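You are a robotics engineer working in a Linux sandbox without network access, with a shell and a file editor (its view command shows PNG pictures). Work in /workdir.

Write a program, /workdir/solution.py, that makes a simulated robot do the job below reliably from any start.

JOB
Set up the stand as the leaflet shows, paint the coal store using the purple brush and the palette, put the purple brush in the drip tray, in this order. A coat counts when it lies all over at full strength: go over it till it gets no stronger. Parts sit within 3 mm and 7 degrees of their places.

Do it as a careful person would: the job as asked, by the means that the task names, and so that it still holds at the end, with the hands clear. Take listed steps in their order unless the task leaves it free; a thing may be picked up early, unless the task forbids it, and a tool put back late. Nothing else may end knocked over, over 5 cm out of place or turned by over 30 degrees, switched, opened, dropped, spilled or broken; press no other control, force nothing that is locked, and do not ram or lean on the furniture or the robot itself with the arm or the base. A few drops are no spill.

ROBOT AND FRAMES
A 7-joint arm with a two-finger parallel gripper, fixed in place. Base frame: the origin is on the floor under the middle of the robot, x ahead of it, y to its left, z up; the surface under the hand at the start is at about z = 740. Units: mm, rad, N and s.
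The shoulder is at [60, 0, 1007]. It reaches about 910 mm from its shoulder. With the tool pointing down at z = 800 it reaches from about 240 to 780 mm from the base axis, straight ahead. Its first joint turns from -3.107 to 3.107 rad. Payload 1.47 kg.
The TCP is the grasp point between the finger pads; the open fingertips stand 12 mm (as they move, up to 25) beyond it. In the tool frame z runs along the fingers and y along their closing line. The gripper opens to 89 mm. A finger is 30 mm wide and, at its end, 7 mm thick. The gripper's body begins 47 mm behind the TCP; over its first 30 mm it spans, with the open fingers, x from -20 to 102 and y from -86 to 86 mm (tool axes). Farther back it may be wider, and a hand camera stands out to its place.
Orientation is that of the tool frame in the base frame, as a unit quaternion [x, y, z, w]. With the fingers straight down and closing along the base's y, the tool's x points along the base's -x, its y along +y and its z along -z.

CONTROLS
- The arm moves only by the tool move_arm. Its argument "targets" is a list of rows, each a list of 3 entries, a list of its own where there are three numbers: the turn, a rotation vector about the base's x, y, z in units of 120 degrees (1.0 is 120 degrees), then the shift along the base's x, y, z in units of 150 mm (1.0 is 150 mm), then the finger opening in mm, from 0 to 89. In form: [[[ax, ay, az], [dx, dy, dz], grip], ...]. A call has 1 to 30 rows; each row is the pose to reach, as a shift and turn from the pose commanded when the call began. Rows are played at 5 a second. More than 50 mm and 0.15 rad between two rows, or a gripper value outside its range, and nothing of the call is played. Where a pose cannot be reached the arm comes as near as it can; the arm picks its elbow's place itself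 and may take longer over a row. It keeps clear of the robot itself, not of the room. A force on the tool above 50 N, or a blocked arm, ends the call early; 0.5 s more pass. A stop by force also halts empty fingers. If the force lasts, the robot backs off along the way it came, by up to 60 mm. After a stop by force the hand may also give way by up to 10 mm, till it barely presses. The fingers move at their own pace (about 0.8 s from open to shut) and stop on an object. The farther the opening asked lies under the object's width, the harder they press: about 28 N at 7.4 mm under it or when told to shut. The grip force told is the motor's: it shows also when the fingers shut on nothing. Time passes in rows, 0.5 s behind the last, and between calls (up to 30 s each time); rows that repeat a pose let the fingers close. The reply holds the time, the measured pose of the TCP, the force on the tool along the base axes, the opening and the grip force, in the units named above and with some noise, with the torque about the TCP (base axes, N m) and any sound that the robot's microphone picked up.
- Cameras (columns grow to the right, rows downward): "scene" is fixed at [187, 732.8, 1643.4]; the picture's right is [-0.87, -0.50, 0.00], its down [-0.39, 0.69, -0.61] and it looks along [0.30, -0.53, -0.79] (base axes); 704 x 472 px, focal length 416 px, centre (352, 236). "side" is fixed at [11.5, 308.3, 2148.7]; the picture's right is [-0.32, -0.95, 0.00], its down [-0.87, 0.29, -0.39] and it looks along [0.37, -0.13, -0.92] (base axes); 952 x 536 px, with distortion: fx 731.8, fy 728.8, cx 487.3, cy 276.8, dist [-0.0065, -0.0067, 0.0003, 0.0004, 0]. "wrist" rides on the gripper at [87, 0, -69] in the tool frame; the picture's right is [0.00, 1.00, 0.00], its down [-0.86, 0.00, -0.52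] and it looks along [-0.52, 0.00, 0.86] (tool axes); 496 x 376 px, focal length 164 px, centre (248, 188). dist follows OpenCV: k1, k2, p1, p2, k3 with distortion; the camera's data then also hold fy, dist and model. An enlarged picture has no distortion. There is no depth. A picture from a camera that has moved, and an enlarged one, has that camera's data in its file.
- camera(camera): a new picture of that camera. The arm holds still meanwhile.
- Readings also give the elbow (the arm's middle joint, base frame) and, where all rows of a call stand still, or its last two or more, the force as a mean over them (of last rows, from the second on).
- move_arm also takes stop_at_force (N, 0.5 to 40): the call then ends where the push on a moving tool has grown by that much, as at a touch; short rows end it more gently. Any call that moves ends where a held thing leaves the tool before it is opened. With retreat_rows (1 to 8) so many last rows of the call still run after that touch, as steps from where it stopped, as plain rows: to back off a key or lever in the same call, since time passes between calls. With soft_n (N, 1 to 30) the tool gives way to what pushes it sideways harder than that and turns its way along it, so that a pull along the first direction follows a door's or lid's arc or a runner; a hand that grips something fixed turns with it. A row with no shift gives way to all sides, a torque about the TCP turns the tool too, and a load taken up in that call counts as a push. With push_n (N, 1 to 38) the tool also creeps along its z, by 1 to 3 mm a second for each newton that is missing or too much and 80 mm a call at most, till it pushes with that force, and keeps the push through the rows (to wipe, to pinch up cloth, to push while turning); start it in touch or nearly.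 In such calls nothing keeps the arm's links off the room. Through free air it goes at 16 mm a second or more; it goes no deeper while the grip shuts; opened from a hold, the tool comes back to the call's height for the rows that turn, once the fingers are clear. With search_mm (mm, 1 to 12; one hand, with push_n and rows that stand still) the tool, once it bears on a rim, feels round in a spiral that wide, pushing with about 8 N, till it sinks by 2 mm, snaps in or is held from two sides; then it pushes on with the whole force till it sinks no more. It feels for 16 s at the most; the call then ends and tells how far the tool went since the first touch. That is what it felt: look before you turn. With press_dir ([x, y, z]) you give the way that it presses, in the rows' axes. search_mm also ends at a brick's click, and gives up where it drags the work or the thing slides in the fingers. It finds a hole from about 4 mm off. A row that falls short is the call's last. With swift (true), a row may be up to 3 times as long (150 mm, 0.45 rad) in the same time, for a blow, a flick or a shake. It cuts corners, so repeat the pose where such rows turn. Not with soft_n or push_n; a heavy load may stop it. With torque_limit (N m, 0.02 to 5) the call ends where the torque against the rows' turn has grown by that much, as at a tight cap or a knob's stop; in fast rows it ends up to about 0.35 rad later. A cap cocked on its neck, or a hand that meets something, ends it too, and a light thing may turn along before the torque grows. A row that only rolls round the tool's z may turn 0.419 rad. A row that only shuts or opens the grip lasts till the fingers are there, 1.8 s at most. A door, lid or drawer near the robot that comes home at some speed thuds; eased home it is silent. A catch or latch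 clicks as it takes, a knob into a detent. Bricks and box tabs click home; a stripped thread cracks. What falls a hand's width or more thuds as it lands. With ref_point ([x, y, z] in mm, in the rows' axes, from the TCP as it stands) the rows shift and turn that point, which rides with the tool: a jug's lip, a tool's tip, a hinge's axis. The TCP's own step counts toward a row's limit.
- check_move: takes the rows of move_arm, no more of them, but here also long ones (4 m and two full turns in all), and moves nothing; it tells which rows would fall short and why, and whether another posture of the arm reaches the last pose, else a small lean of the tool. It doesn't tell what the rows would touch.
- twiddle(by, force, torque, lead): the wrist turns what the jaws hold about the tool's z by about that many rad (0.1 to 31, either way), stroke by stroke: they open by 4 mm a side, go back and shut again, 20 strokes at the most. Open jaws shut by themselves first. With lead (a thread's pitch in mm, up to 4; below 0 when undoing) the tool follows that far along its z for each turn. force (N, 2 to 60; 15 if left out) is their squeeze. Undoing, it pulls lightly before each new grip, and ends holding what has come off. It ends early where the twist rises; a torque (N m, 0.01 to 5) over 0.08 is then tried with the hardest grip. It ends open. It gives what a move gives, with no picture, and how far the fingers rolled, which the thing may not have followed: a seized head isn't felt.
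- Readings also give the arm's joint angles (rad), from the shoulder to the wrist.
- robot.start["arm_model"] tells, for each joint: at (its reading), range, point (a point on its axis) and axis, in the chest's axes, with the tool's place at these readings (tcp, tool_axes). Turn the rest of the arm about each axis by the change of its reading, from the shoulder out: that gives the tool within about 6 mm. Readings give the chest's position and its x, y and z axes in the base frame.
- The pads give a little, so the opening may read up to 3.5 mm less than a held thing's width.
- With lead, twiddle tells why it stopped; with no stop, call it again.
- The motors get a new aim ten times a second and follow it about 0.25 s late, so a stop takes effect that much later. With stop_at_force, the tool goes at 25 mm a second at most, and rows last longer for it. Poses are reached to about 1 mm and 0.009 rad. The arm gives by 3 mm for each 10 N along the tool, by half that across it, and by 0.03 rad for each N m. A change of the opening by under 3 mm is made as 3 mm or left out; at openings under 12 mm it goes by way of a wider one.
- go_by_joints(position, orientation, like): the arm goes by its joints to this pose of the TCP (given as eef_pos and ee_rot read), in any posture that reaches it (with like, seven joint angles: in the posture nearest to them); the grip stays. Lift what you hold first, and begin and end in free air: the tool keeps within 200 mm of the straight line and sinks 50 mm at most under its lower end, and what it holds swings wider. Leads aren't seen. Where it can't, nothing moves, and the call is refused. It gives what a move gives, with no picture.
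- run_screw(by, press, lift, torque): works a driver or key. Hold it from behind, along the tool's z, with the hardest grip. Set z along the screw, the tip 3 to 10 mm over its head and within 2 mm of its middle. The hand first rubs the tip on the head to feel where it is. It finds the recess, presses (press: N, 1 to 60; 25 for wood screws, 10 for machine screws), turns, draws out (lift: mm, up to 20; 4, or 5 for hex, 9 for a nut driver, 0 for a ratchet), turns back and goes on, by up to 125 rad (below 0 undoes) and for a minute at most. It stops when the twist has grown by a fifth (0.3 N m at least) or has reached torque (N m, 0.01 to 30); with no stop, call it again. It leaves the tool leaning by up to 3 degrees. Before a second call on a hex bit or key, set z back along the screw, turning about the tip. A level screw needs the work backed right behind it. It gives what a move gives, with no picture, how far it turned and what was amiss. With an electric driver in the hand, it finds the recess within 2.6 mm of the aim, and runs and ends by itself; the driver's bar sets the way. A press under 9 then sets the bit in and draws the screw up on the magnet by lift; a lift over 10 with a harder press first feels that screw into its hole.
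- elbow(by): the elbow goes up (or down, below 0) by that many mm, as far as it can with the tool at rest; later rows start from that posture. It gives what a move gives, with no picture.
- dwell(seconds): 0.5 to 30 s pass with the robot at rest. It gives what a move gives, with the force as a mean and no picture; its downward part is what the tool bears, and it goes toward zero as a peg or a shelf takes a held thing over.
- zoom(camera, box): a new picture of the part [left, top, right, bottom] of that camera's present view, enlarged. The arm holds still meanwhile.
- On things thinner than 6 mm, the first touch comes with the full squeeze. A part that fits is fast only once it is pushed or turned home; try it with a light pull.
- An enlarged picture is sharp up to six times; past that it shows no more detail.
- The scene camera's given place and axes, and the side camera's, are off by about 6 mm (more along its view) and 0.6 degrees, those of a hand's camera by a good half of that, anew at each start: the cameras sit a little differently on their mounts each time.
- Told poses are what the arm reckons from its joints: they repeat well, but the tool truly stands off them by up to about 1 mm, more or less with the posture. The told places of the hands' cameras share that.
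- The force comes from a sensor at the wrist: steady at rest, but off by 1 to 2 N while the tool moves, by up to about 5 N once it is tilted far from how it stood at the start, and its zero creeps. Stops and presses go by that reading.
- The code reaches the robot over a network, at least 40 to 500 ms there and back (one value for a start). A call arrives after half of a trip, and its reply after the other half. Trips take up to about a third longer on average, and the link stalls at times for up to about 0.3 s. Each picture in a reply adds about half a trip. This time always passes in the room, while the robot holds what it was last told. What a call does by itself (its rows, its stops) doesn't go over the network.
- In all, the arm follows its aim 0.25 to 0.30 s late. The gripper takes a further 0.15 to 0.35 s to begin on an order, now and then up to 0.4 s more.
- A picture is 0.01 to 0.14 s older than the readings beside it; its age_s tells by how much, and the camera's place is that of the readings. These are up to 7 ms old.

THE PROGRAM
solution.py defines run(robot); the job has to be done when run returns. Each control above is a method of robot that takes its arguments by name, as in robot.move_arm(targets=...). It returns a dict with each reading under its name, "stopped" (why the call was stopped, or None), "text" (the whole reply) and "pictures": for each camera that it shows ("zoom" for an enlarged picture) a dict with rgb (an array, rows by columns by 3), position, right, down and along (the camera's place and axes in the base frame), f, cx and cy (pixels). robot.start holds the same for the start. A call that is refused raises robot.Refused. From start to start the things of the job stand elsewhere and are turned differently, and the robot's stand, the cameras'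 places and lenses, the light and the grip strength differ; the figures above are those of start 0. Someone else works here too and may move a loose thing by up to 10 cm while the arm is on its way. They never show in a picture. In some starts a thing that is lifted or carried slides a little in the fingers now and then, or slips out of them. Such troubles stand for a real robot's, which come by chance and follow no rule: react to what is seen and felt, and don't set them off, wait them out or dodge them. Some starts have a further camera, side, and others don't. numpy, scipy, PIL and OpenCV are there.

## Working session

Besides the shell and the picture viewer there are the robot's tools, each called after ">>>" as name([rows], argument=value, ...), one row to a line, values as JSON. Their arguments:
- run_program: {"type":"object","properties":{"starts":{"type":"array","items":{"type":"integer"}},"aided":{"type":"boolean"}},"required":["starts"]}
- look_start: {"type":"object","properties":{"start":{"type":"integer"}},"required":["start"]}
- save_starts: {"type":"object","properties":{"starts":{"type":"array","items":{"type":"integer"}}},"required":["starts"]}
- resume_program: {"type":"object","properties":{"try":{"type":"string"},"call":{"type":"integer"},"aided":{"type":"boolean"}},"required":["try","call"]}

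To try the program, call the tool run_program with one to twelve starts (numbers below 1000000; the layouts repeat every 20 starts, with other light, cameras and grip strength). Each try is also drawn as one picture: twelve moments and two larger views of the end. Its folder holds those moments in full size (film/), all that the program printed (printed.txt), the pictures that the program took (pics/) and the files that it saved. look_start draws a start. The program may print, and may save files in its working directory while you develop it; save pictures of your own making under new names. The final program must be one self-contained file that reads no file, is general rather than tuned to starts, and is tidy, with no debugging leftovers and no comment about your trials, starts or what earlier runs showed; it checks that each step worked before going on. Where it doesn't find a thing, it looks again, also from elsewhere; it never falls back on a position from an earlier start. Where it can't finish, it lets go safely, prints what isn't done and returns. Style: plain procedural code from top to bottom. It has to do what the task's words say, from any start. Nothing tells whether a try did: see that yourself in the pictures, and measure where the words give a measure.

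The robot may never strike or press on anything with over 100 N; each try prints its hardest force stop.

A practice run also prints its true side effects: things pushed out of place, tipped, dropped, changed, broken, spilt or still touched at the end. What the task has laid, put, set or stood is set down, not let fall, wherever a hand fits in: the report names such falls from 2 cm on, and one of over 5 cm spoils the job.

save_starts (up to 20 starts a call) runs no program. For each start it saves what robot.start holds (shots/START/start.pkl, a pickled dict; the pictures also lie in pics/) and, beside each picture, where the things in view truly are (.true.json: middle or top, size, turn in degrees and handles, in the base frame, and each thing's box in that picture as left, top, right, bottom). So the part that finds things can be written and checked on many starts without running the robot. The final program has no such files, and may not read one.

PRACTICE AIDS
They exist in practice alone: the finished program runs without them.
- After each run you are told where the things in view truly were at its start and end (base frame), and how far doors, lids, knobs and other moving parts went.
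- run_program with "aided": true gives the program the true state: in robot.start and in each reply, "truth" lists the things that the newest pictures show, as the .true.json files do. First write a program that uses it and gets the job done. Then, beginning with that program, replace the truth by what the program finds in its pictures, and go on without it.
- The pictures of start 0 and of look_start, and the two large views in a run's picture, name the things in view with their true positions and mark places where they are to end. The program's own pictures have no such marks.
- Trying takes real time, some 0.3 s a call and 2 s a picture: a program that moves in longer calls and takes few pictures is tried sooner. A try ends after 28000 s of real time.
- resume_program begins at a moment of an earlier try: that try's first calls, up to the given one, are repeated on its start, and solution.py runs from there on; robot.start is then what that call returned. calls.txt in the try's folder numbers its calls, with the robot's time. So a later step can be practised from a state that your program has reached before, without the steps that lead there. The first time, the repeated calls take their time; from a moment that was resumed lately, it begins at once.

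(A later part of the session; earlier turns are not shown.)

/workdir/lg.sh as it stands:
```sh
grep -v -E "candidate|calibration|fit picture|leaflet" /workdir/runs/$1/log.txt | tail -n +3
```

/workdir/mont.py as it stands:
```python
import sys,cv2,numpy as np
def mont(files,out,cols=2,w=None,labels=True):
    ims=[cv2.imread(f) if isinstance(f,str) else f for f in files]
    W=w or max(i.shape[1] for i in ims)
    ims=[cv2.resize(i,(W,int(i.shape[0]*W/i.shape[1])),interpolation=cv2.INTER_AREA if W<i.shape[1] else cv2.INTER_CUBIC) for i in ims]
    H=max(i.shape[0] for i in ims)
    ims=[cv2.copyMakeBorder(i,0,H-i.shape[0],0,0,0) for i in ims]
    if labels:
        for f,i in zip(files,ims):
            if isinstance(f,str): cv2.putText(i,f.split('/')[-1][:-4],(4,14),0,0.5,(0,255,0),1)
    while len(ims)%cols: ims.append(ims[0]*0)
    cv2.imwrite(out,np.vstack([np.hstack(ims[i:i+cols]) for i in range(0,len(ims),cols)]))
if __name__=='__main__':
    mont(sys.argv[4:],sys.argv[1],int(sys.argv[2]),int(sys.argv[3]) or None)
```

```bash
cd /workdir && cat dev/p5_hands.py dev/hook.py
```

```text
# ---------------------------------------------------------------- picking and seating

SPARE = 14  # how much wider than a thing the fingers open
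CRAMP = np.array([np.inf, 9, 4, 1.5, 0.5, 0])  # the cost of keeping only so many margins
NO_WAY = SimpleNamespace(cost=np.inf)


def posture_costs(poses, points, lift):
    """How awkward each tool pose is, with the pose so much above it; infinite if it cannot be taken."""
    poses, index = np.unique(np.round(poses, 4) + 0.0, axis=0, return_inverse=True)
    costs = CRAMP[np.concatenate([room(some, points) for some in np.array_split(poses, len(poses) // 200 + 1)])]
    free = np.isfinite(costs)
    if free.any():
        q, ok = inverse(poses[free])
        ok &= inverse(raised(poses[free], lift), q)[1] & arm_is_clear(q)
        costs[free] += np.where(ok, (q[:, 6] / 2.7) ** 4 + 0.1 * abs(q[:, 6]) + 0.3 * abs(q[:, 4])
                                + 4 * np.maximum(0, 0.95 - q[:, 3]) + 8 * np.maximum(0, 0.55 - q[:, 5]), np.inf)
    return costs[index.ravel()]


def grips_for(item, width, shifts, skews):
    """Ways to take a part across a width as it lies: the tool in the part's frame as it comes and once the
    fingers have pushed the part square to them, and a cost."""
    lowest = apply(item.T, item.shape.corners)[:, 2].min()
    floor = max(lowest - 4.5, TABLE_Z + 1.2)
    rim = item.sinks if item.place and item.place[2] < STAND_TOP else 0
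    tips = oblong(31, width, tip_reach(width))
    for heading, tilt, shift in product([heading for heading, w in item.grips if w == width], item.tilts, shifts):
        G = pose(rz=heading) @ pose(x=shift) @ hand(0, tilt)
        tool = item.T @ raised(G, max(item.grip_z, rim + 2 - apply(G, tips)[:, 2].min()))
        up = [0, 0, 1] - tool[2, 1] * tool[:3, 1]
        G = inv(item.T) @ pose(*up * max(0, floor - apply(tool, tips)[:, 2].min()) / max(up[2], 0.5)) @ tool
        x, y, z = apply(inv(G), item.shape.edges[:, :3]).T
        overlap = tip_reach(width) - z[(abs(x) < 13) & (abs(y) > width / 2 - 0.6)].min(initial=99)
        if abs(tool[2, 1]) < 0.25 and tool[2, 2] < -0.25 and overlap > 3:
            cost = 20 / overlap + abs(tilt) / 25 * (item.shape is not BRUSH) + abs(shift) / 8
            if width != item.grips[0][1]:
                cost += 3 if item is S.store else 0.5  # the store's eaves give a poor hold
            pinch = apply(G, tips).mean(0)
            for skew in skews:
                yield pose(*pinch, rz=skew) @ pose(*-pinch) @ G, G, cost + abs(skew) / 2


def plan(item, places, shifts=(0,), skews=(0,)):
    """The easiest grip that serves both for taking a part and for putting it at one of the places."""
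    best = NO_WAY
    for width in {width for _, width in item.grips}:
        ways = list(grips_for(item, width, shifts, skews))
        if not ways:
            continue
        grips, holds, costs = map(np.array, zip(*ways))
        costs += posture_costs(item.T @ grips, np.vstack([hand_points(width + SPARE), hand_points(width)]), 60)
        few = np.argsort(costs)[:(1000 if stands(item.T) else 8000) // len(places)]
        grips, holds, costs = grips[few], holds[few], costs[few]
        putting = posture_costs([place @ G for G in holds for place in places], hand_points(width + 8), 50)
        total = costs[:, None] + putting.reshape(len(grips), -1) + (norm(turn_of(places @ inv(item.T)), axis=1) / 180) ** 2
        i, k = np.unravel_index(total.argmin(), total.shape)
        if total[i, k] < best.cost:
            best = SimpleNamespace(cost=total[i, k], grip=grips[i], hold=holds[i], width=width, place=places[k])
    if np.isfinite(best.cost):
        note("plan", item.name, best.cost, "tilt", np.degrees(np.arctan2(best.grip[2, 0], -best.grip[2, 2])), "at", best.grip[:3, 3], "width", best.width, "place", (inv(S.stand) @ best.place)[:3, 3], bearing((inv(S.stand) @ best.place)[:, 0]))
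    return best


def plan_seating(item):
    map_room(item)
    return plan(item, [S.stand @ pose(*item.place, rz=yaw) for yaw in range(0, 360, item.period or 15)])


def plan_fetching(item, rests=(UPRIGHT,)):
    """How to bring a part to an open spot of the table within easy reach, or a brush back to its rack."""
    if item.shape is BRUSH:
        map_room(item)
        return NO_WAY if item.home is None or at_home(item, item.T) else plan(item, [item.home])
    map_room()
    spots = np.array([S.stand @ pose(x, y) for x in range(-300, 301, 20) for y in range(-160, 101, 20)])
    space = sum(room(spots, turned((r, 1), (r / 2, 1), n=16), 0) for r in (35, 50, 65))
    reach = norm(spots[:, :2, 3] - S.pivots[0, :2], axis=1)
    spots = spots[np.argsort(((reach - 520) / 90) ** 2 - space)[:8 // len(rests)]]
    map_room(item)
    return plan(item, [spot @ pose(rz=yaw) @ rest for spot in spots for yaw in range(0, 360, 20) for rest in rests],
                (0, 12, -12, 24, -24), (0, 10, -10) if item.period > 90 and stands(item.T) else (0,))


def look_at(item, T, margin=12):
    return photo(apply(T, item.shape.corners), margin)


def look_from(eyes, points):
    """Take a picture of some points from whichever of these places the camera gets to most easily."""
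    map_room()
    in_room = [planes for other in others(None) for planes in placed_planes(other.shape, other.T)]
    in_room += placed_planes(LEAFLET, S.leaflet) + placed_planes(STAND, S.stand)
    in_hand = [ConvexHull(solid).equations for solid in gripper_solids(S.width)]
    in_hand += placed_planes(S.held.shape, S.hold) if S.held else []
    goals, costs = [], []
    for rank, eye in enumerate(eyes):
        if hidden(points, eye, in_room, -0.5).any():
            continue
        for heading, tilt in product(range(0, 360, 30), (0, 20, 35, -20)):
            T = S.stand @ hand(heading, tilt)
            T[:3, 3] += eye - (T @ S.mount)[:3, 3]
            rays = apply(inv(T @ S.mount), points)
            if (abs(rays[:, :2]) < rays[:, 2:] * [1.25, 0.95]).all() \
                    and not hidden(apply(inv(T), points), S.mount[:3, 3], in_hand, 3).any():
                goals.append(T)
                costs.append(0.4 * rank + norm(turn_of(T @ inv(S.tool))) / 100)
    if goals:
        costs += posture_costs(raised(np.array(goals), -15), moving_points(), 15)
    if np.isinf(min(costs, default=np.inf)):
        return None
    travel(goals[costs.argmin()])
    return photo(points, 15)


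def confirm(item, reach):
    """Measure a thing afresh where it should be."""
    pic = look_at(item, item.T, 10 + reach)
    T, share = refit(item, item.T, [pic], item.dropped, reach)
    debug_fit(item, T, pic)
    note("confirm", item.name, share, (inv(item.T) @ T)[:3, 3], turn_of(inv(item.T) @ T))
    item.T = T if share > 0.46 else None
    if item.T is None:
        raise Trouble(f"the {item.name} is not where it was")


def check_neighbours(item):
    """See that the other loose things in the hand's view are still where they were."""
    pic = zoom(248, 188, 1)
    for other in others(item):
        distance = norm(other.T[:3, 3] - pic.frame[:3, 3])
        if not other.done and not other.doubted and distance < 350:
            seen = edges_in_sight(other, other.T, [pic])
            if seen > 25:
                share = refit(other, other.T, [pic], other.dropped, 2)[1]
                note("   neighbour", other.name, share, seen, round(distance))
                if share < 0.15:
                    other.T, other.doubted = None, True
                    raise Trouble(f"the {other.name} is not where it was")


def guarded(goal, force=6):
    if move(goal, 10, stop_at_force=force):
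        raise Trouble("the hand met something")


def take(item, way):
    if np.isinf(way.cost):
        raise Trouble(f"there is no way to hold the {item.name}")
    grip, width = way.grip, way.width

    def over(gap):
        tool = item.T @ grip
        tips = apply(tool, oblong(31, width, tip_reach(width + SPARE)))
        return raised(tool, apply(item.T, item.shape.corners)[:, 2].max() + gap - tips[:, 2].min())

    if abs(S.joints[2]) > 1.2 or S.joints[5] < 0.1:
        straighten_arm()
    fingers(width + SPARE)
    map_room()
    travel(over(max(20, 80 - np.ptp(apply(item.T, item.shape.corners)[:, 2]))))
    confirm(item, 6)
    check_neighbours(item)
    guarded(over(6))
    confirm(item, 3)
    guarded(item.T @ grip)
    fingers(width - 8)
    note("gripped", S.width, S.reply["grasp_force"], S.reply["wrist_force"])
    S.taken_from, item.T, item.dropped = item.T, None, False
    if not -(7 if item.shape is SPONGE else 3) < S.width - width < 7:
        raise Trouble(f"the {item.name} is not between the fingers")
    S.held, S.hold = item, inv(S.tool) @ S.taken_from @ grip @ inv(way.hold)
    S.hold[1, 3] -= apply(S.hold, [0, 0, grip[2, 3]])[1]


def check_hold():
    """Measure how the held thing sits in the fingers: it may have slid in them."""
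    item = S.held
    T = S.tool @ S.hold
    corners = apply(T, item.shape.corners)
    pic = photo(np.vstack([corners, corners - [0, 0, 10]]), 6)
    firm = fit(item.shape, T, [pic], (0.6, 0.3, 0.6, 0.3, 0.3, 0.6), about=S.tool)
    slid = [fit(item.shape, raised(T, -slide), [pic], (3, 0.7, 3, 1.5, 4 + slide / 3, 2), about=S.tool) for slide in (0, 4, 8, 12)]
    T, share = max([firm] + [(U, share - 0.1 - 0.1 * max(0, U[2, 3] - T[2, 3])) for U, share in slid], key=lambda found: found[1])
    note("hold", firm[1], np.array([f[1] for f in slid]), (inv(S.tool) @ T)[:3, 3] - S.hold[:3, 3], turn_of(inv(S.tool) @ T @ inv(S.hold)), S.width)
    debug_fit(item, T, pic)
    if share < 0.3:
        raise Trouble(f"the {item.name} is not seen in the fingers")
    S.hold = inv(S.tool) @ T


def aim(item, place):
    """Where the held part has to go, measured from just above that place."""
    local = inv(S.stand) @ place
    held = placed_planes(item.shape, S.tool @ S.hold)
    if item.place[2] > STAND_TOP:
        base = S.parts[S.parts.index(item) - 1]
        T, share = fit(base.shape, base.T, [look_at(base, base.T)], (1.5, 1.5, 1, 0, 0, 3),
                       blockers=held + blockers_of(base, base.T[:3, 3]))
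        note("base here", share, (inv(base.T) @ T)[:3, 3], turn_of(inv(base.T) @ T))
        if 0 < share < 0.2:  # with 0 the held part hides it all
            base.T, base.done = None, False
            raise Trouble(f"the {base.name} is no longer in its place")
        return T @ pose(z=item.place[2] - base.place[2], rz=round(bearing((inv(T) @ place)[:, 0]) / 90) * 90)
    spot = apply(S.stand, [*item.place[:2], STAND_TOP])
    pic = photo(spot, 75)
    stand, share = fit(STAND, S.stand, [pic], (1.5, 1.5, 1, 0, 0, 0.3), S.stand @ local, held + blockers_of(item, spot)[:-1])
    note("stand here", share, (inv(S.stand @ local) @ stand @ local)[:3, 3])
    debug_fit(SimpleNamespace(name="stand", shape=STAND), stand, pic)
    return stand @ local


def press_home():
    """From free air, press down gently, giving way to the sides, till the hand sinks no more."""
    push = max(1, 3 + S.reply["wrist_force"][2])  # the sensor's zero shifts as the hand leans
    for _ in range(6):
        height = S.tool[2, 3]
        stopped = play([(np.zeros(3), np.zeros(3))] * 10, push_n=push, soft_n=1, press_dir=[0, 0, -1])
        note("  pressed", height - S.tool[2, 3], S.reply["wrist_force"], S.reply.get("mean force"), stopped)
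        if height - S.tool[2, 3] < 1:
            break


def release():
    S.held = None
    fingers(S.width + 8)
    move(raised(S.tool, 45), 10)


def set_down(place):
    """Put what is held down on something flat."""
    item = S.held
    map_room()
    travel(raised(place, 40) @ inv(S.hold))
    check_hold()
    if not move(raised(place, 2) @ inv(S.hold), 4, stop_at_force=2):
        press_home()
    release()
    item.T = place


def make_ready(item, planner):
    """The way to take a part for its next use. If it lies badly for that, it is first put down elsewhere:
    standing if it can be, else on its side."""
    way = planner(item)
    on_side = [rest @ pose(rz=spin) for rest in item.rests if abs(rest[2, 2]) < 0.5
               for spin in range(0, 360, min(item.period, 180) or 45)]
    for limit in (6, np.inf, np.inf):
        if way.cost < limit:
            break
        detour = plan_fetching(item)
        if np.isinf(min(detour.cost, way.cost)) and not stands(item.T):
            detour = plan_fetching(item, on_side)
        if way.cost <= detour.cost + 3:
            break
        take(item, detour)
        set_down(detour.place)
        confirm(item, 9)
        way = planner(item)
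    return way


def seat(item, place):
    map_room()
    for miss in [np.zeros(3)] * 2 + [*ring(1.6, 0, n=6), *ring(3, 0, n=8)]:
        travel(raised(place, item.sinks + 35) @ inv(S.hold))
        check_hold()
        target = aim(item, place)
        if not move(pose(*miss) @ raised(target, item.sinks + 2) @ inv(S.hold), 10, stop_at_force=3):
            note("  free", S.reply["wrist_force"], S.reply.get("mean force"))
            press_home()
        note("seating", miss, (inv(target) @ S.tool @ S.hold)[:3, 3], turn_of(inv(target) @ S.tool @ S.hold))
        if (inv(target) @ S.tool @ S.hold)[2, 3] < 2.5:
            break
    else:
        raise Trouble(f"the {item.name} does not go into its place")
    release()
    check_seat(item, target)


def check_seat(item, target):
    """See that a part stands level and deep in its place."""
    pic = look_at(item, target, 16)
    blockers = blockers_of(item, target[:3, 3])
    lean, turn = 4 if item.shape is BRUSH else 1, 3 * (item.period > 0)
    level = fit(item.shape, target, [pic], (1.2, 1.2, 0.7, lean, lean, turn), blockers=blockers)
    askew = fit(item.shape, raised(target, 3), [pic], (4, 4, 5, 12, 12, 2 * turn), blockers=blockers)
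    note("seated", level[1], (inv(target) @ level[0])[:3, 3], turn_of(inv(target) @ level[0]), "or", askew[1], (inv(target) @ askew[0])[:3, 3], turn_of(inv(target) @ askew[0]))
    debug_fit(item, level[0], pic)
    T, share = level if level[1] > askew[1] - 0.15 else askew
    error = inv(target) @ T
    item.done = share > 0.35 and error[2, 3] < 3 and norm(turn_of(error)[:2]) < 4 + lean
    item.T = level[0] if item.done else T if share > 0.45 else None
    note_truth(item)
    if not item.done:
        raise Trouble(f"the {item.name} does not sit in its place")


def get_clear():
    """Set down what is held, where it was taken if possible, and lift the hand."""
    item = S.held
    if item is not None:
        try:
            map_room()
            travel(raised(S.taken_from, 35) @ inv(S.hold))
        except Trouble:
            pass
        move(raised(S.tool, TABLE_Z - apply(S.tool @ S.hold, item.shape.corners)[:, 2].min() - 3), 4, stop_at_force=2)
    release()
    straighten_arm()


def is_tape(pic, T):
    """Whether a picture shows the yellow tape at the foot of the front gable of a store that stands at T."""
    colour = colour_at([pic], apply(T, TAPE)) - S.wood
    note("tape?", colour)
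    return colour[2] < -0.7


def look_at_gable(T):
    """A picture of the front gable of a store that stands at T, if it can be had."""
    eyes = [apply(T, [x, -y, z]) for y, z in ((150, 110), (160, 150), (170, 190), (150, 220), (220, 280)) for x in (0, 60, -60)]
    return look_from(eyes, apply(T, GABLE))


def plan_store(store):
    """The coal store is seated only once it stands and a look at one gable has told which is the taped one."""
    for T in sorted([store.T, store.T @ pose(rz=180)], key=lambda T: norm(apply(T, [0, -99, 0]) - S.pivots[0])):
        if stands(T) and (pic := look_at_gable(T)):
            store.T = T
            confirm(store, 6)
            if not is_tape(pic, store.T):
                store.T = store.T @ pose(rz=180)
            return plan_seating(store)
    return NO_WAY


import pickle, time, os
np.set_printoptions(precision=2, suppress=True, linewidth=200)
_log = []
def note(*a):
    with open("log.txt", "a") as f:
        print(f"[{S.reply.get('clock')}]", *[round(float(v), 2) if isinstance(v, (float, np.floating)) else v for v in a], file=f)
def debug_fit(item, T, pic):
    k = 2
    im = cv2.resize(pic.rgb, None, fx=k, fy=k, interpolation=cv2.INTER_CUBIC)[..., ::-1].copy()
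    for u, v in seen_edges(item.shape, T, pic)[1]:
        cv2.circle(im, (int(((u + .5) * k - .5) * 16), int(((v + .5) * k - .5) * 16)), 14, (0, 255, 0), -1, cv2.LINE_AA, 4)
    _log.append(1)
    note('   fit picture', len(_log))
    cv2.imwrite(f"fit{len(_log):03d}_{item.name.replace(' ', '_')}.jpg", im)
    tr = [t for t in S.reply.get("truth", [])]
    pickle.dump(dict(name=item.name, T=T, pic=SimpleNamespace(**{k: v for k, v in vars(pic).items() if k != "clear"}), stand=S.stand, held=S.held is item, width=S.width, truth=tr), open(f"fit{len(_log):03d}.pkl", "wb"))

def note_truth(item):
    if "truth" not in S.reply: return
    S.reply = S.robot.dwell(seconds=0.5)
    key = {"brown pot": "brown", "red pot": "red paint", "cream pot": "cream", "grey pot": "grey", "red brush": "round brush"}.get(item.name, item.name)
    for t in S.reply.get("truth", []):
        if key in t["name"]:
            c = apply(inv(S.stand), t.get("centre", t.get("top")))
            note("      TRUTH", t["name"], c, "yaw", (t.get("yaw", 0) - bearing(S.stand[:, 0]) + 180) % 360 - 180, "tilt", t.get("tilt"), "foot", t.get("foot_top_z"))
_where = {}
class _Count:
    def __init__(self, robot, n=0):
        self._r, self.n, self.start, self.Refused = robot, n, robot.start, robot.Refused
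    def __getattr__(self, name):
        f = getattr(self._r, name)
        def g(**k):
            self.n += 1
            r = f(**k)
            for t in r.get("truth", []):
                if "centre" in t and (S.held is None or norm(np.subtract(t["centre"], r.get("eef_pos", S.tool[:3, 3]))) > 90) and hasattr(S, "stand"):
                    known = _where.setdefault(t["name"], [])
                    c = np.array(t["centre"])
                    if all(norm(c - k0) > 6 for k0 in known):
                        if len(known) >= (2 if t["name"] in ("thimble cup", "red round brush") else 1) and (norm(c[:2] - r.get("eef_pos", S.tool[:3, 3])[:2]) > 30 or S.held is None or c[2] < S.tool[2, 3] - 60):
                            note("      AT", t["name"], apply(inv(S.stand), c), "tilt", t.get("tilt"), "hand", apply(inv(S.stand), r.get("eef_pos", S.tool[:3, 3])))
                        known.append(c)
            return r
        return g
def _plain(pics):
    return [SimpleNamespace(**{k: v for k, v in vars(p).items() if k != "clear"}) for p in pics]
def checkpoint(label):
    if hasattr(S.robot, "n"):
        note("CHECKPOINT", S.robot.n, label)
        pickle.dump({k: v for k, v in vars(S).items() if k not in ("robot", "layer", "maps", "first_look")}, open(f"state{S.robot.n}.pkl", "wb"))
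        if not os.path.exists("first.pkl") and hasattr(S, "first_look"): pickle.dump(_plain(S.first_look), open("first.pkl", "wb"))
_run, _get_ready = run, get_ready
def get_ready(robot):
    if robot.start["clock"] > 1:
        states = [(line.split(), pickle.load(open("/workdir/runs/%s/state%s.pkl" % tuple(line.split()), "rb"))) for line in open("/workdir/resume.txt") if line.strip()]
        (folder, n), state = min(states, key=lambda s: norm(s[1]["joints"] - robot.start["joint angles"]) + 0.001 * abs(s[1]["reply"]["clock"] - robot.start["clock"]))
        S.view, S.bare, S.painted = None, None, False
        vars(S).update(state)
        S.robot = _Count(robot, int(n))
        first = f"/workdir/runs/{folder}/first.pkl"
        S.first_look = pickle.load(open(first, "rb")) if os.path.exists(first) else pickle.load(open(f"/workdir/sv/{folder.split('start')[1]}.pkl", "rb"))["pics"]
        old, held = S.things, S.held
        list_things()
        for item, was in zip(S.things, old):
            item.T, item.done, item.dropped = was.T, was.done, getattr(was, "dropped", False)
            item.doubted = getattr(was, "doubted", False)
            item.home = was.home if hasattr(was, "home") else None
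        if not hasattr(old[0], "home"):
            for item in S.things:
                if item.shape is BRUSH:
                    T, item.T = item.T, None
                    locate(item, S.first_look); item.T = T
            if was is held: S.held = item
        read(robot.start)
        note("RESUMED", folder, n)
    else:
        _get_ready(_Count(robot))
def debug_wall(pic):
    _log.append(1)
    im = plan_view(pic, S.store.T @ pose(y=-29, rx=90), np.arange(-28, 28, 0.2), np.arange(-2, 70, 0.2), 0)[0][::-1]
    cv2.imwrite(f'w_{len(_log):03d}.png', im[..., ::-1])
    pickle.dump((SimpleNamespace(**{k: v for k, v in vars(pic).items() if k != "clear"}), S.store.T, S.wood), open(f'w_{len(_log):03d}.pkl', 'wb'))
```

```bash
cd /workdir && sh lg.sh 037_start13 | grep -n -A70 "plan handle" | cut -c1-220 | head -130
```

```text
200:[422.0] plan handle 3.78 tilt 30.0 at [ 0.   -0.   47.89] width 34 place [  0. -44.   5.] 90.0
201-[430.2] travel 22 rows, height 110.1 joints [ 0.29  1.04 -0.14  0.97  0.57  0.74 -0.86] planned [ 0.2   1.03  0.04  0.98  0.37  0.71 -0.78]
202-[430.2] confirm handle 0.63 [ 0.06 -0.57  0.38] [0.   0.   7.56]
203-[430.2]    neighbour coal store 0.66 163 249
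204-[432.1] confirm handle 0.62 [ 0.01 -0.29  0.31] [0.   0.   0.87]
205-[437.1] gripped 34.0 28.0 [-0.2, -0.1, 0.0]
206-[445.4] travel 26 rows, height 138.5 joints [ 0.28  0.36  0.16  2.    0.58  0.93 -2.05] planned [ 0.4   0.35  0.02  2.    0.64  0.96 -2.09]
207-[445.4] hold 0.56 [0.59 0.59 0.43 0.38] [ 0.21 -0.01  0.2 ] [-0.02  0.05 -0.08] 34.0
208-[445.4] stand here 1.0 [-0.22  0.4  -0.05]
209-[448.2]   free [0.0, 0.0, 0.1] None
210-[450.8]   pressed 11.9 [-0.1, 0.1, 0.0] [0.06, 0.08, 0.02] None
211-[453.4]   pressed 7.3 [0.6, 1.0, 2.6] [-0.2, -0.01, 1.27] None
212-[456.0]   pressed 0.0 [-0.4, 0.3, 3.0] [-0.16, 0.44, 2.92] None
213-[456.0] seating [0. 0. 0.] [-0.1  -0.44 -0.1 ] [-0.17 -0.05  0.17]
214-[456.0]       AT wooden painting handle [ -0.1  -44.58  32.01] tilt 0 hand [  0.05 -44.29  51.21]
215-[459.4] seated 0.57 [-0.36 -0.23  0.19] [ 0.27  0.36 -0.71] or 0.58 [-0.59  0.31  0.82] [ 0.77  0.7  -1.44]
216-[460.8]       TRUTH wooden painting handle [ -0.1  -44.58  32.01] yaw -59.95 tilt 0 foot [745.0, 802.0]
217-[460.8] CHECKPOINT 270 0
218-[460.8] plan cradle 2.47 tilt 0.0 at [ 0.   -0.   20.99] width 68 place [  0. -44.  53.] -0.0
219-[470.6] travel 26 rows, height 97.5 joints [ 0.5   1.01 -0.34  0.93  0.3   1.25  0.65] planned [ 0.34  0.98 -0.    0.93 -0.    1.22  0.77]
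220-[470.6] confirm cradle 0.99 [-0.28 -0.33 -0.2 ] [0.  0.  0.1]
221-[470.6]    neighbour coal store 0.74 217 178
222-[474.2] confirm cradle 0.92 [-0.06 -0.18 -0.09] [ 0.    0.   -0.02]
223-[478.1] gripped 68.0 27.7 [0.0, -0.4, -0.3]
224-[484.9] travel 24 rows, height 81.4 joints [ 0.98  0.3  -0.4   2.02  0.16  0.85  1.28] planned [ 0.6   0.28 -0.    2.02 -0.    0.84  1.39]
225-[484.9] hold 0.84 [0.86 0.86 0.86 0.63] [-0.13 -0.11  0.41] [ 0.09 -0.1  -0.1 ] 68.0
226-[484.9] base here 0.48 [-0.05  0.1  -0.14] [-0. -0. -0.]
227-[487.7]   free [0.0, -0.4, -0.7] None
228-[490.3]   pressed 3.3 [-0.1, -0.5, 2.5] [-0.05, -0.45, 1.4] None
229-[492.9]   pressed 0.0 [0.0, -0.4, 2.5] [0.01, -0.41, 1.99] None
230-[492.9] seating [0. 0. 0.] [0.34 0.23 8.19] [-0.11  0.36  0.13]
231-[494.8] travel 5 rows, height 113.2 joints [ 0.98  0.3  -0.39  2.02  0.14  0.85  1.29] planned [ 0.61  0.28 -0.    2.02 -0.    0.85  1.4 ]
232-[494.8] hold 0.84 [0.84 0.84 0.84 0.63] [-0.04 -0.03  0.05] [ 0.02 -0.11  0.11] 68.0
233-[494.8] base here 0.49 [ 0.95 -0.17 -0.15] [-0.    0.    0.62]
234-[497.6]   free [0.1, -0.5, -0.6] None
235-[500.2]   pressed 2.4 [0.3, -0.4, 2.4] [0.15, -0.41, 1.64] None
236-[502.8]   pressed 0.0 [0.2, -0.3, 2.3] [0.22, -0.4, 1.98] None
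237-[502.8] seating [0. 0. 0.] [0.69 0.01 8.36] [ 0.43 -0.19 -0.09]
238-[504.6] travel 5 rows, height 113.4 joints [ 0.97  0.3  -0.38  2.02  0.14  0.85  1.3 ] planned [ 0.61  0.28 -0.    2.02 -0.01  0.85  1.4 ]
239-[504.6] hold 0.84 [0.84 0.84 0.84 0.62] [-0.04 -0.01  0.04] [ 0.03 -0.06  0.06] 68.0
240-[504.6] base here 0.61 [ 0.79  0.05 -0.18] [ 0.   -0.    0.69]
241-[507.4]   free [0.2, -0.6, -0.6] None
242-[510.0]   pressed 2.9 [-0.1, -0.5, 2.5] [-0.06, -0.49, 1.53] None
243-[512.6]   pressed 0.0 [0.1, -0.4, 2.4] [0.01, -0.41, 2.08] None
244-[512.6] seating [1.6 0.  0. ] [1.28 1.08 8.15] [ 0.2  -0.11  0.29]
245-[514.4] travel 5 rows, height 113.2 joints [ 0.96  0.3  -0.38  2.01  0.13  0.85  1.31] planned [ 0.61  0.28 -0.    2.02 -0.01  0.85  1.4 ]
246-[514.4] hold 0.83 [0.83 0.83 0.83 0.65] [-0.08 -0.04  0.05] [ 0.02 -0.02 -0.01] 68.0
247-[514.4] base here 0.52 [ 0.82 -0.05 -0.26] [-0.   -0.    0.36]
248-[517.0]   free [-0.1, -0.5, -0.5] None
249-[519.6]   pressed 2.6 [0.4, -0.4, 0.7] [-0.24, -0.75, 1.55] None
250-[522.3]   pressed 0.1 [0.5, -0.3, 0.8] [0.34, -0.38, 2.09] None
251-[522.3] seating [0.8  1.39 0.  ] [-0.91  1.2   8.37] [0.15 0.38 0.13]
252-[524.0] travel 5 rows, height 113.4 joints [ 0.95  0.3  -0.36  2.01  0.13  0.86  1.3 ] planned [ 0.61  0.28 -0.    2.02 -0.01  0.85  1.4 ]
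253-[524.0] hold 0.84 [0.83 0.84 0.62 0.62] [-0.03  0.02 -0.05] [ 0.03 -0.08 -0.05] 68.0
254-[524.0] base here 0.57 [ 0.33  0.25 -0.18] [-0.  -0.   0.4]
255-[526.7]   free [0.2, -0.7, -0.6] None
256-[529.3]   pressed 2.7 [0.4, -0.3, 2.5] [0.22, -0.49, 1.6] None
257-[531.9]   pressed -0.1 [0.3, -0.2, 0.6] [0.4, -0.29, 1.82] None
258-[531.9] seating [-0.8   1.39  0.  ] [-1.1   0.39  8.13] [ 0.18 -0.16  0.13]
259-[533.7] travel 5 rows, height 113.2 joints [ 0.95  0.29 -0.36  2.02  0.12  0.85  1.31] planned [ 0.61  0.28 -0.    2.02 -0.01  0.85  1.4 ]
260-[533.7] hold 0.81 [0.82 0.82 0.82 0.63] [-0.    0.02  0.03] [-0.03 -0.01  0.05] 68.0
261-[533.7] base here 0.48 [ 0.93 -0.22 -0.22] [-0.   -0.    0.61]
262-[536.5]   free [0.2, -0.4, -0.2] None
263-[539.1]   pressed 2.7 [0.2, -0.5, 2.5] [-0.22, -0.53, 1.7] None
264-[541.7]   pressed 0.0 [0.1, -0.5, 2.5] [0.15, -0.45, 2.4] None
265-[541.7] seating [-1.6  0.   0. ] [-0.89 -0.89  7.94] [ 0.26 -0.11 -0.12]
266-[543.5] travel 5 rows, height 113.0 joints [ 0.93  0.29 -0.35  2.02  0.13  0.85  1.31] planned [ 0.61  0.28 -0.    2.02 -0.01  0.85  1.4 ]
267-[543.5] hold 0.86 [0.86 0.85 0.85 0.64] [-0.01 -0.02  0.  ] [ 0.04 -0.01 -0.05] 68.0
268-[543.5] base here 0.61 [ 0.59  0.04 -0.15] [-0.   -0.    0.49]
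269-[546.3]   free [0.1, -0.8, -0.2] None
270-[548.9]   pressed 2.6 [0.9, -0.6, 2.6] [0.37, -0.75, 1.82] None
```

```bash
cd /workdir && grep -E "TROUBLE|gone" runs/037_*/log.txt | cut -c1-170
```

```text
runs/037_start10/log.txt:[445.4] TROUBLE the beaker slipped out of the fingers
runs/037_start10/log.txt:[479.0] gone? red brush
runs/037_start11/log.txt:[256.2] TROUBLE the red pot slipped out of the fingers
runs/037_start11/log.txt:[301.4] gone? red brush
runs/037_start11/log.txt:[301.4] gone? red brush
runs/037_start11/log.txt:[301.4] gone? purple brush
runs/037_start13/log.txt:[639.4] TROUBLE the cradle does not go into its place
runs/037_start13/log.txt:[885.5] TROUBLE the cradle does not go into its place
runs/037_start13/log.txt:[1132.9] TROUBLE the cradle does not go into its place
runs/037_start13/log.txt:[1378.7] TROUBLE the cradle does not go into its place
runs/037_start13/log.txt:[1619.9] TROUBLE the cradle does not go into its place
runs/037_start13/log.txt:[1859.5] TROUBLE the cradle does not go into its place
runs/037_start13/log.txt:[2096.4] TROUBLE the cradle does not go into its place
runs/037_start2/log.txt:[841.2] TROUBLE the brush takes no paint
runs/037_start7/log.txt:[348.5] TROUBLE the thimble cup is not where it was
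runs/037_start7/log.txt:[699.3] TROUBLE the coal store slipped out of the fingers
runs/037_start7/log.txt:[739.4] TROUBLE there is no way to hold the coal store
runs/037_start7/log.txt:[779.4] TROUBLE there is no way to hold the coal store
runs/037_start7/log.txt:[797.5] TROUBLE there is no way to hold the coal store
runs/037_start7/log.txt:[816.4] TROUBLE there is no way to hold the coal store
runs/037_start7/log.txt:[835.7] TROUBLE there is no way to hold the coal store
runs/037_start7/log.txt:[853.6] TROUBLE there is no way to hold the coal store
runs/037_start8/log.txt:[1241.7] TROUBLE the coat does not come to full strength
```

```bash
cd /workdir && grep -n -E "candidate handle" runs/037_start13/log.txt | head; grep -n -B1 -A1 "confirm handle\|seated 0.57" runs/037_start13/log.txt | head -20; grep -h "confirm handle" runs/03[3-7]_*/log.txt | cut -c1-120; grep -h "TRUTH wooden" runs/0[23]*/log.txt | cut -c1-130
```

```text
29:[50.6]   candidate handle False 0.71 [299.2  142.18  28.13] 0.0 147.71 0.08
30:[50.6]   candidate handle False 0.27 [96.95 49.01 28.5 ] 0.0 28.0 0.08
292-[430.2]    fit picture 48
293:[430.2] confirm handle 0.63 [ 0.06 -0.57  0.38] [0.   0.   7.56]
294-[430.2]    neighbour coal store 0.66 163 249
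295-[432.1]    fit picture 49
296:[432.1] confirm handle 0.62 [ 0.01 -0.29  0.31] [0.   0.   0.87]
297-[437.1] gripped 34.0 28.0 [-0.2, -0.1, 0.0]
--
308-[456.0]       AT wooden painting handle [ -0.1  -44.58  32.01] tilt 0 hand [  0.05 -44.29  51.21]
309:[459.4] seated 0.57 [-0.36 -0.23  0.19] [ 0.27  0.36 -0.71] or 0.58 [-0.59  0.31  0.82] [ 0.77  0.7  -1.44]
310-[459.4]    fit picture 52
[488.4] confirm handle 0.84 [-0.03  0.24  0.11] [0.   0.   6.95]
[490.2] confirm handle 0.86 [ 0.09 -0.04 -0.01] [ 0.    0.   -0.21]
[454.8] confirm handle 0.77 [ 0.04  0.68 -0.04] [0.   0.   0.02]
[457.4] confirm handle 0.79 [-0.27  0.02 -0.19] [0.   0.   0.03]
[686.4] confirm handle 0.94 [-0.2   0.24 -0.18] [0.  0.  1.4]
[688.6] confirm handle 0.87 [-0.16 -0.06  0.06] [0.   0.   0.07]
[565.0] confirm handle 0.92 [-0.75  0.22 -0.69] [0.   0.   0.48]
[567.7] confirm handle 0.91 [0.11 0.08 0.23] [ 0.    0.   -0.31]
[736.5] confirm handle 0.87 [-0.18 -0.1   0.01] [ 0.    0.   -0.37]
[738.4] confirm handle 0.91 [-0.12  0.44  0.09] [0.  0.  0.1]
[762.2] confirm handle 0.87 [-0.95 -0.49  0.04] [ 0.    0.   -0.82]
[766.6] confirm handle 0.88 [0.23 0.02 0.33] [0.   0.   0.25]
[768.6] confirm handle 0.88 [-0.39 -0.09 -0.19] [ 0.    0.   -0.34]
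[426.8] confirm handle 0.89 [ 0.37 -0.25  0.11] [0.   0.   3.68]
[429.2] confirm handle 0.88 [-0.09 -0.06 -0.07] [0.   0.   0.29]
[452.4] confirm handle 0.84 [ 0.12 -0.37  0.1 ] [0.   0.   0.64]
[455.2] confirm handle 0.86 [-0.3  -0.32 -0.04] [ 0.    0.   -0.13]
[552.7] confirm handle 0.9 [0.44 0.65 0.04] [0.   0.   2.63]
[554.9] confirm handle 0.92 [ 0.2  -0.07 -0.21] [0.   0.   0.16]
[677.8] confirm handle 0.79 [-0.85 -0.16 -0.28] [0.   0.   2.61]
[680.8] confirm handle 0.78 [-0.28 -0.09  0.07] [ 0.    0.   -0.11]
[486.3] confirm handle 0.84 [-1.15 -0.88 -0.22] [ 0.    0.   -0.89]
[489.1] confirm handle 0.85 [-0.32 -0.13 -0.27] [0.   0.   0.45]
[430.2] confirm handle 0.63 [ 0.06 -0.57  0.38] [0.   0.   7.56]
[432.1] confirm handle 0.62 [ 0.01 -0.29  0.31] [0.   0.   0.87]
[465.6] confirm handle 0.79 [-0.42  0.67 -0.01] [0.   0.   0.07]
[468.2] confirm handle 0.78 [-0.29 -0.15 -0.09] [0.   0.   0.46]
[602.3] confirm handle 0.86 [ 0.12 -0.48  0.02] [ 0.    0.   -3.41]
[604.9] confirm handle 0.84 [-0.2  -0.14 -0.04] [ 0.    0.   -0.42]
[419.1] confirm handle 0.77 [-0.67 -0.41  0.18] [ 0.    0.   -0.38]
[421.3] confirm handle 0.71 [0.08 0.24 0.06] [ 0.    0.   -0.07]
[419.1] confirm handle 0.87 [-0.28  0.12  0.21] [0.   0.   0.07]
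[420.9] confirm handle 0.84 [0.1  0.02 0.2 ] [ 0.    0.   -0.33]
[440.0]       TRUTH wooden painting handle [  0.6  -43.28  33.16] yaw -179.97 tilt 0 foot [745.0, 802.0]
[477.7]       TRUTH wooden painting handle [  0.81 -43.55  33.  ] yaw -89.94 tilt 0 foot [745.0, 802.0]
[466.3]       TRUTH wooden painting handle [  0.03 -43.28  33.39] yaw -89.92 tilt 0 foot [745.0, 802.0]
[436.0]       TRUTH wooden painting handle [  0.   -43.97  33.14] yaw -180.0 tilt 0 foot [745.0, 802.0]
[948.5]       TRUTH wooden painting handle [ -0.97 -43.56  33.7 ] yaw -0.13 tilt 0 foot [745.0, 802.0]
[552.9]       TRUTH wooden painting handle [  1.1  -43.93  32.67] yaw -89.99 tilt 0 foot [745.0, 802.0]
[571.1]       TRUTH wooden painting handle [ -0.02 -44.19  32.9 ] yaw 89.93 tilt 0 foot [745.0, 802.0]
[505.4]       TRUTH wooden painting handle [  0.11 -44.19  32.79] yaw 0.07 tilt 0 foot [745.0, 802.0]
[612.0]       TRUTH wooden painting handle [ -0.57 -43.45  32.94] yaw -1.0 tilt 0 foot [745.0, 802.0]
[459.7]       TRUTH wooden painting handle [ -0.   -43.23  33.46] yaw -89.93 tilt 0 foot [745.0, 802.0]
[491.9]       TRUTH wooden painting handle [  0.63 -43.8   33.25] yaw -0.02 tilt 0 foot [745.0, 802.0]
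[459.0]       TRUTH wooden painting handle [  0.37 -44.48  32.53] yaw 90.12 tilt 0 foot [745.0, 802.0]
[431.0]       TRUTH wooden painting handle [  0.33 -43.5   33.12] yaw -0.11 tilt 0 foot [745.0, 802.0]
[440.2]       TRUTH wooden painting handle [ -1.09 -43.68  33.36] yaw -88.92 tilt 0 foot [745.0, 802.0]
[517.2]       TRUTH wooden painting handle [ -0.04 -43.97  32.95] yaw -179.03 tilt 0 foot [745.0, 802.0]
[485.2]       TRUTH wooden painting handle [  0.19 -44.16  32.96] yaw 0.03 tilt 0 foot [745.0, 802.0]
[719.1]       TRUTH wooden painting handle [  0.03 -43.28  33.49] yaw -89.92 tilt 0 foot [745.0, 802.0]
[598.8]       TRUTH wooden painting handle [  0.01 -44.47  33.42] yaw -0.01 tilt 0 foot [745.0, 802.0]
[795.8]       TRUTH wooden painting handle [  0.56 -43.04  33.95] yaw 0.95 tilt 0 foot [745.0, 802.0]
[458.7]       TRUTH wooden painting handle [  0.36 -44.42  32.63] yaw 0.11 tilt 0 foot [745.0, 802.0]
[485.4]       TRUTH wooden painting handle [  0.01 -44.06  33.35] yaw 179.97 tilt 0 foot [745.0, 802.0]
[580.7]       TRUTH wooden painting handle [ -0.27 -42.88  33.94] yaw 90.08 tilt 0 foot [745.0, 802.0]
[715.0]       TRUTH wooden painting handle [ -0.97 -43.51  33.24] yaw 89.87 tilt 0 foot [745.0, 802.0]
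[520.7]       TRUTH wooden painting handle [ -0.75 -44.21  32.68] yaw -91.08 tilt 0 foot [745.0, 802.0]
[460.8]       TRUTH wooden painting handle [ -0.1  -44.58  32.01] yaw -59.95 tilt 0 foot [745.0, 802.0]
[496.2]       TRUTH wooden painting handle [ -0.55 -43.46  32.96] yaw 2.03 tilt 0 foot [745.0, 802.0]
[635.9]       TRUTH wooden painting handle [ -0.04 -44.    33.3 ] yaw -180.0 tilt 0 foot [745.0, 802.0]
[448.9]       TRUTH wooden painting handle [  0.38 -43.52  33.32] yaw -0.07 tilt 0 foot [745.0, 802.0]
[447.2]       TRUTH wooden painting handle [ -0.1  -43.79  33.03] yaw -89.96 tilt 0 foot [745.0, 802.0]
```

```bash
cd /workdir && ls runs/037_start13 | grep -i -E "handle|fit05[0-6]" ; python3 mont.py tmp_m.png 2 700 runs/037_start13/fit048_handle.jpg runs/037_start13/fit049_handle.jpg runs/037_start13/fit050_handle.jpg runs/037_start13/fit052_handle.jpg
```

```text
fit048_handle.jpg
fit049_handle.jpg
fit050.pkl
fit050_handle.jpg
fit051.pkl
fit051_stand.jpg
fit052.pkl
fit052_handle.jpg
fit053.pkl
fit053_cradle.jpg
fit054.pkl
fit054_cradle.jpg
fit055.pkl
fit055_cradle.jpg
fit056.pkl
fit056_cradle.jpg
```

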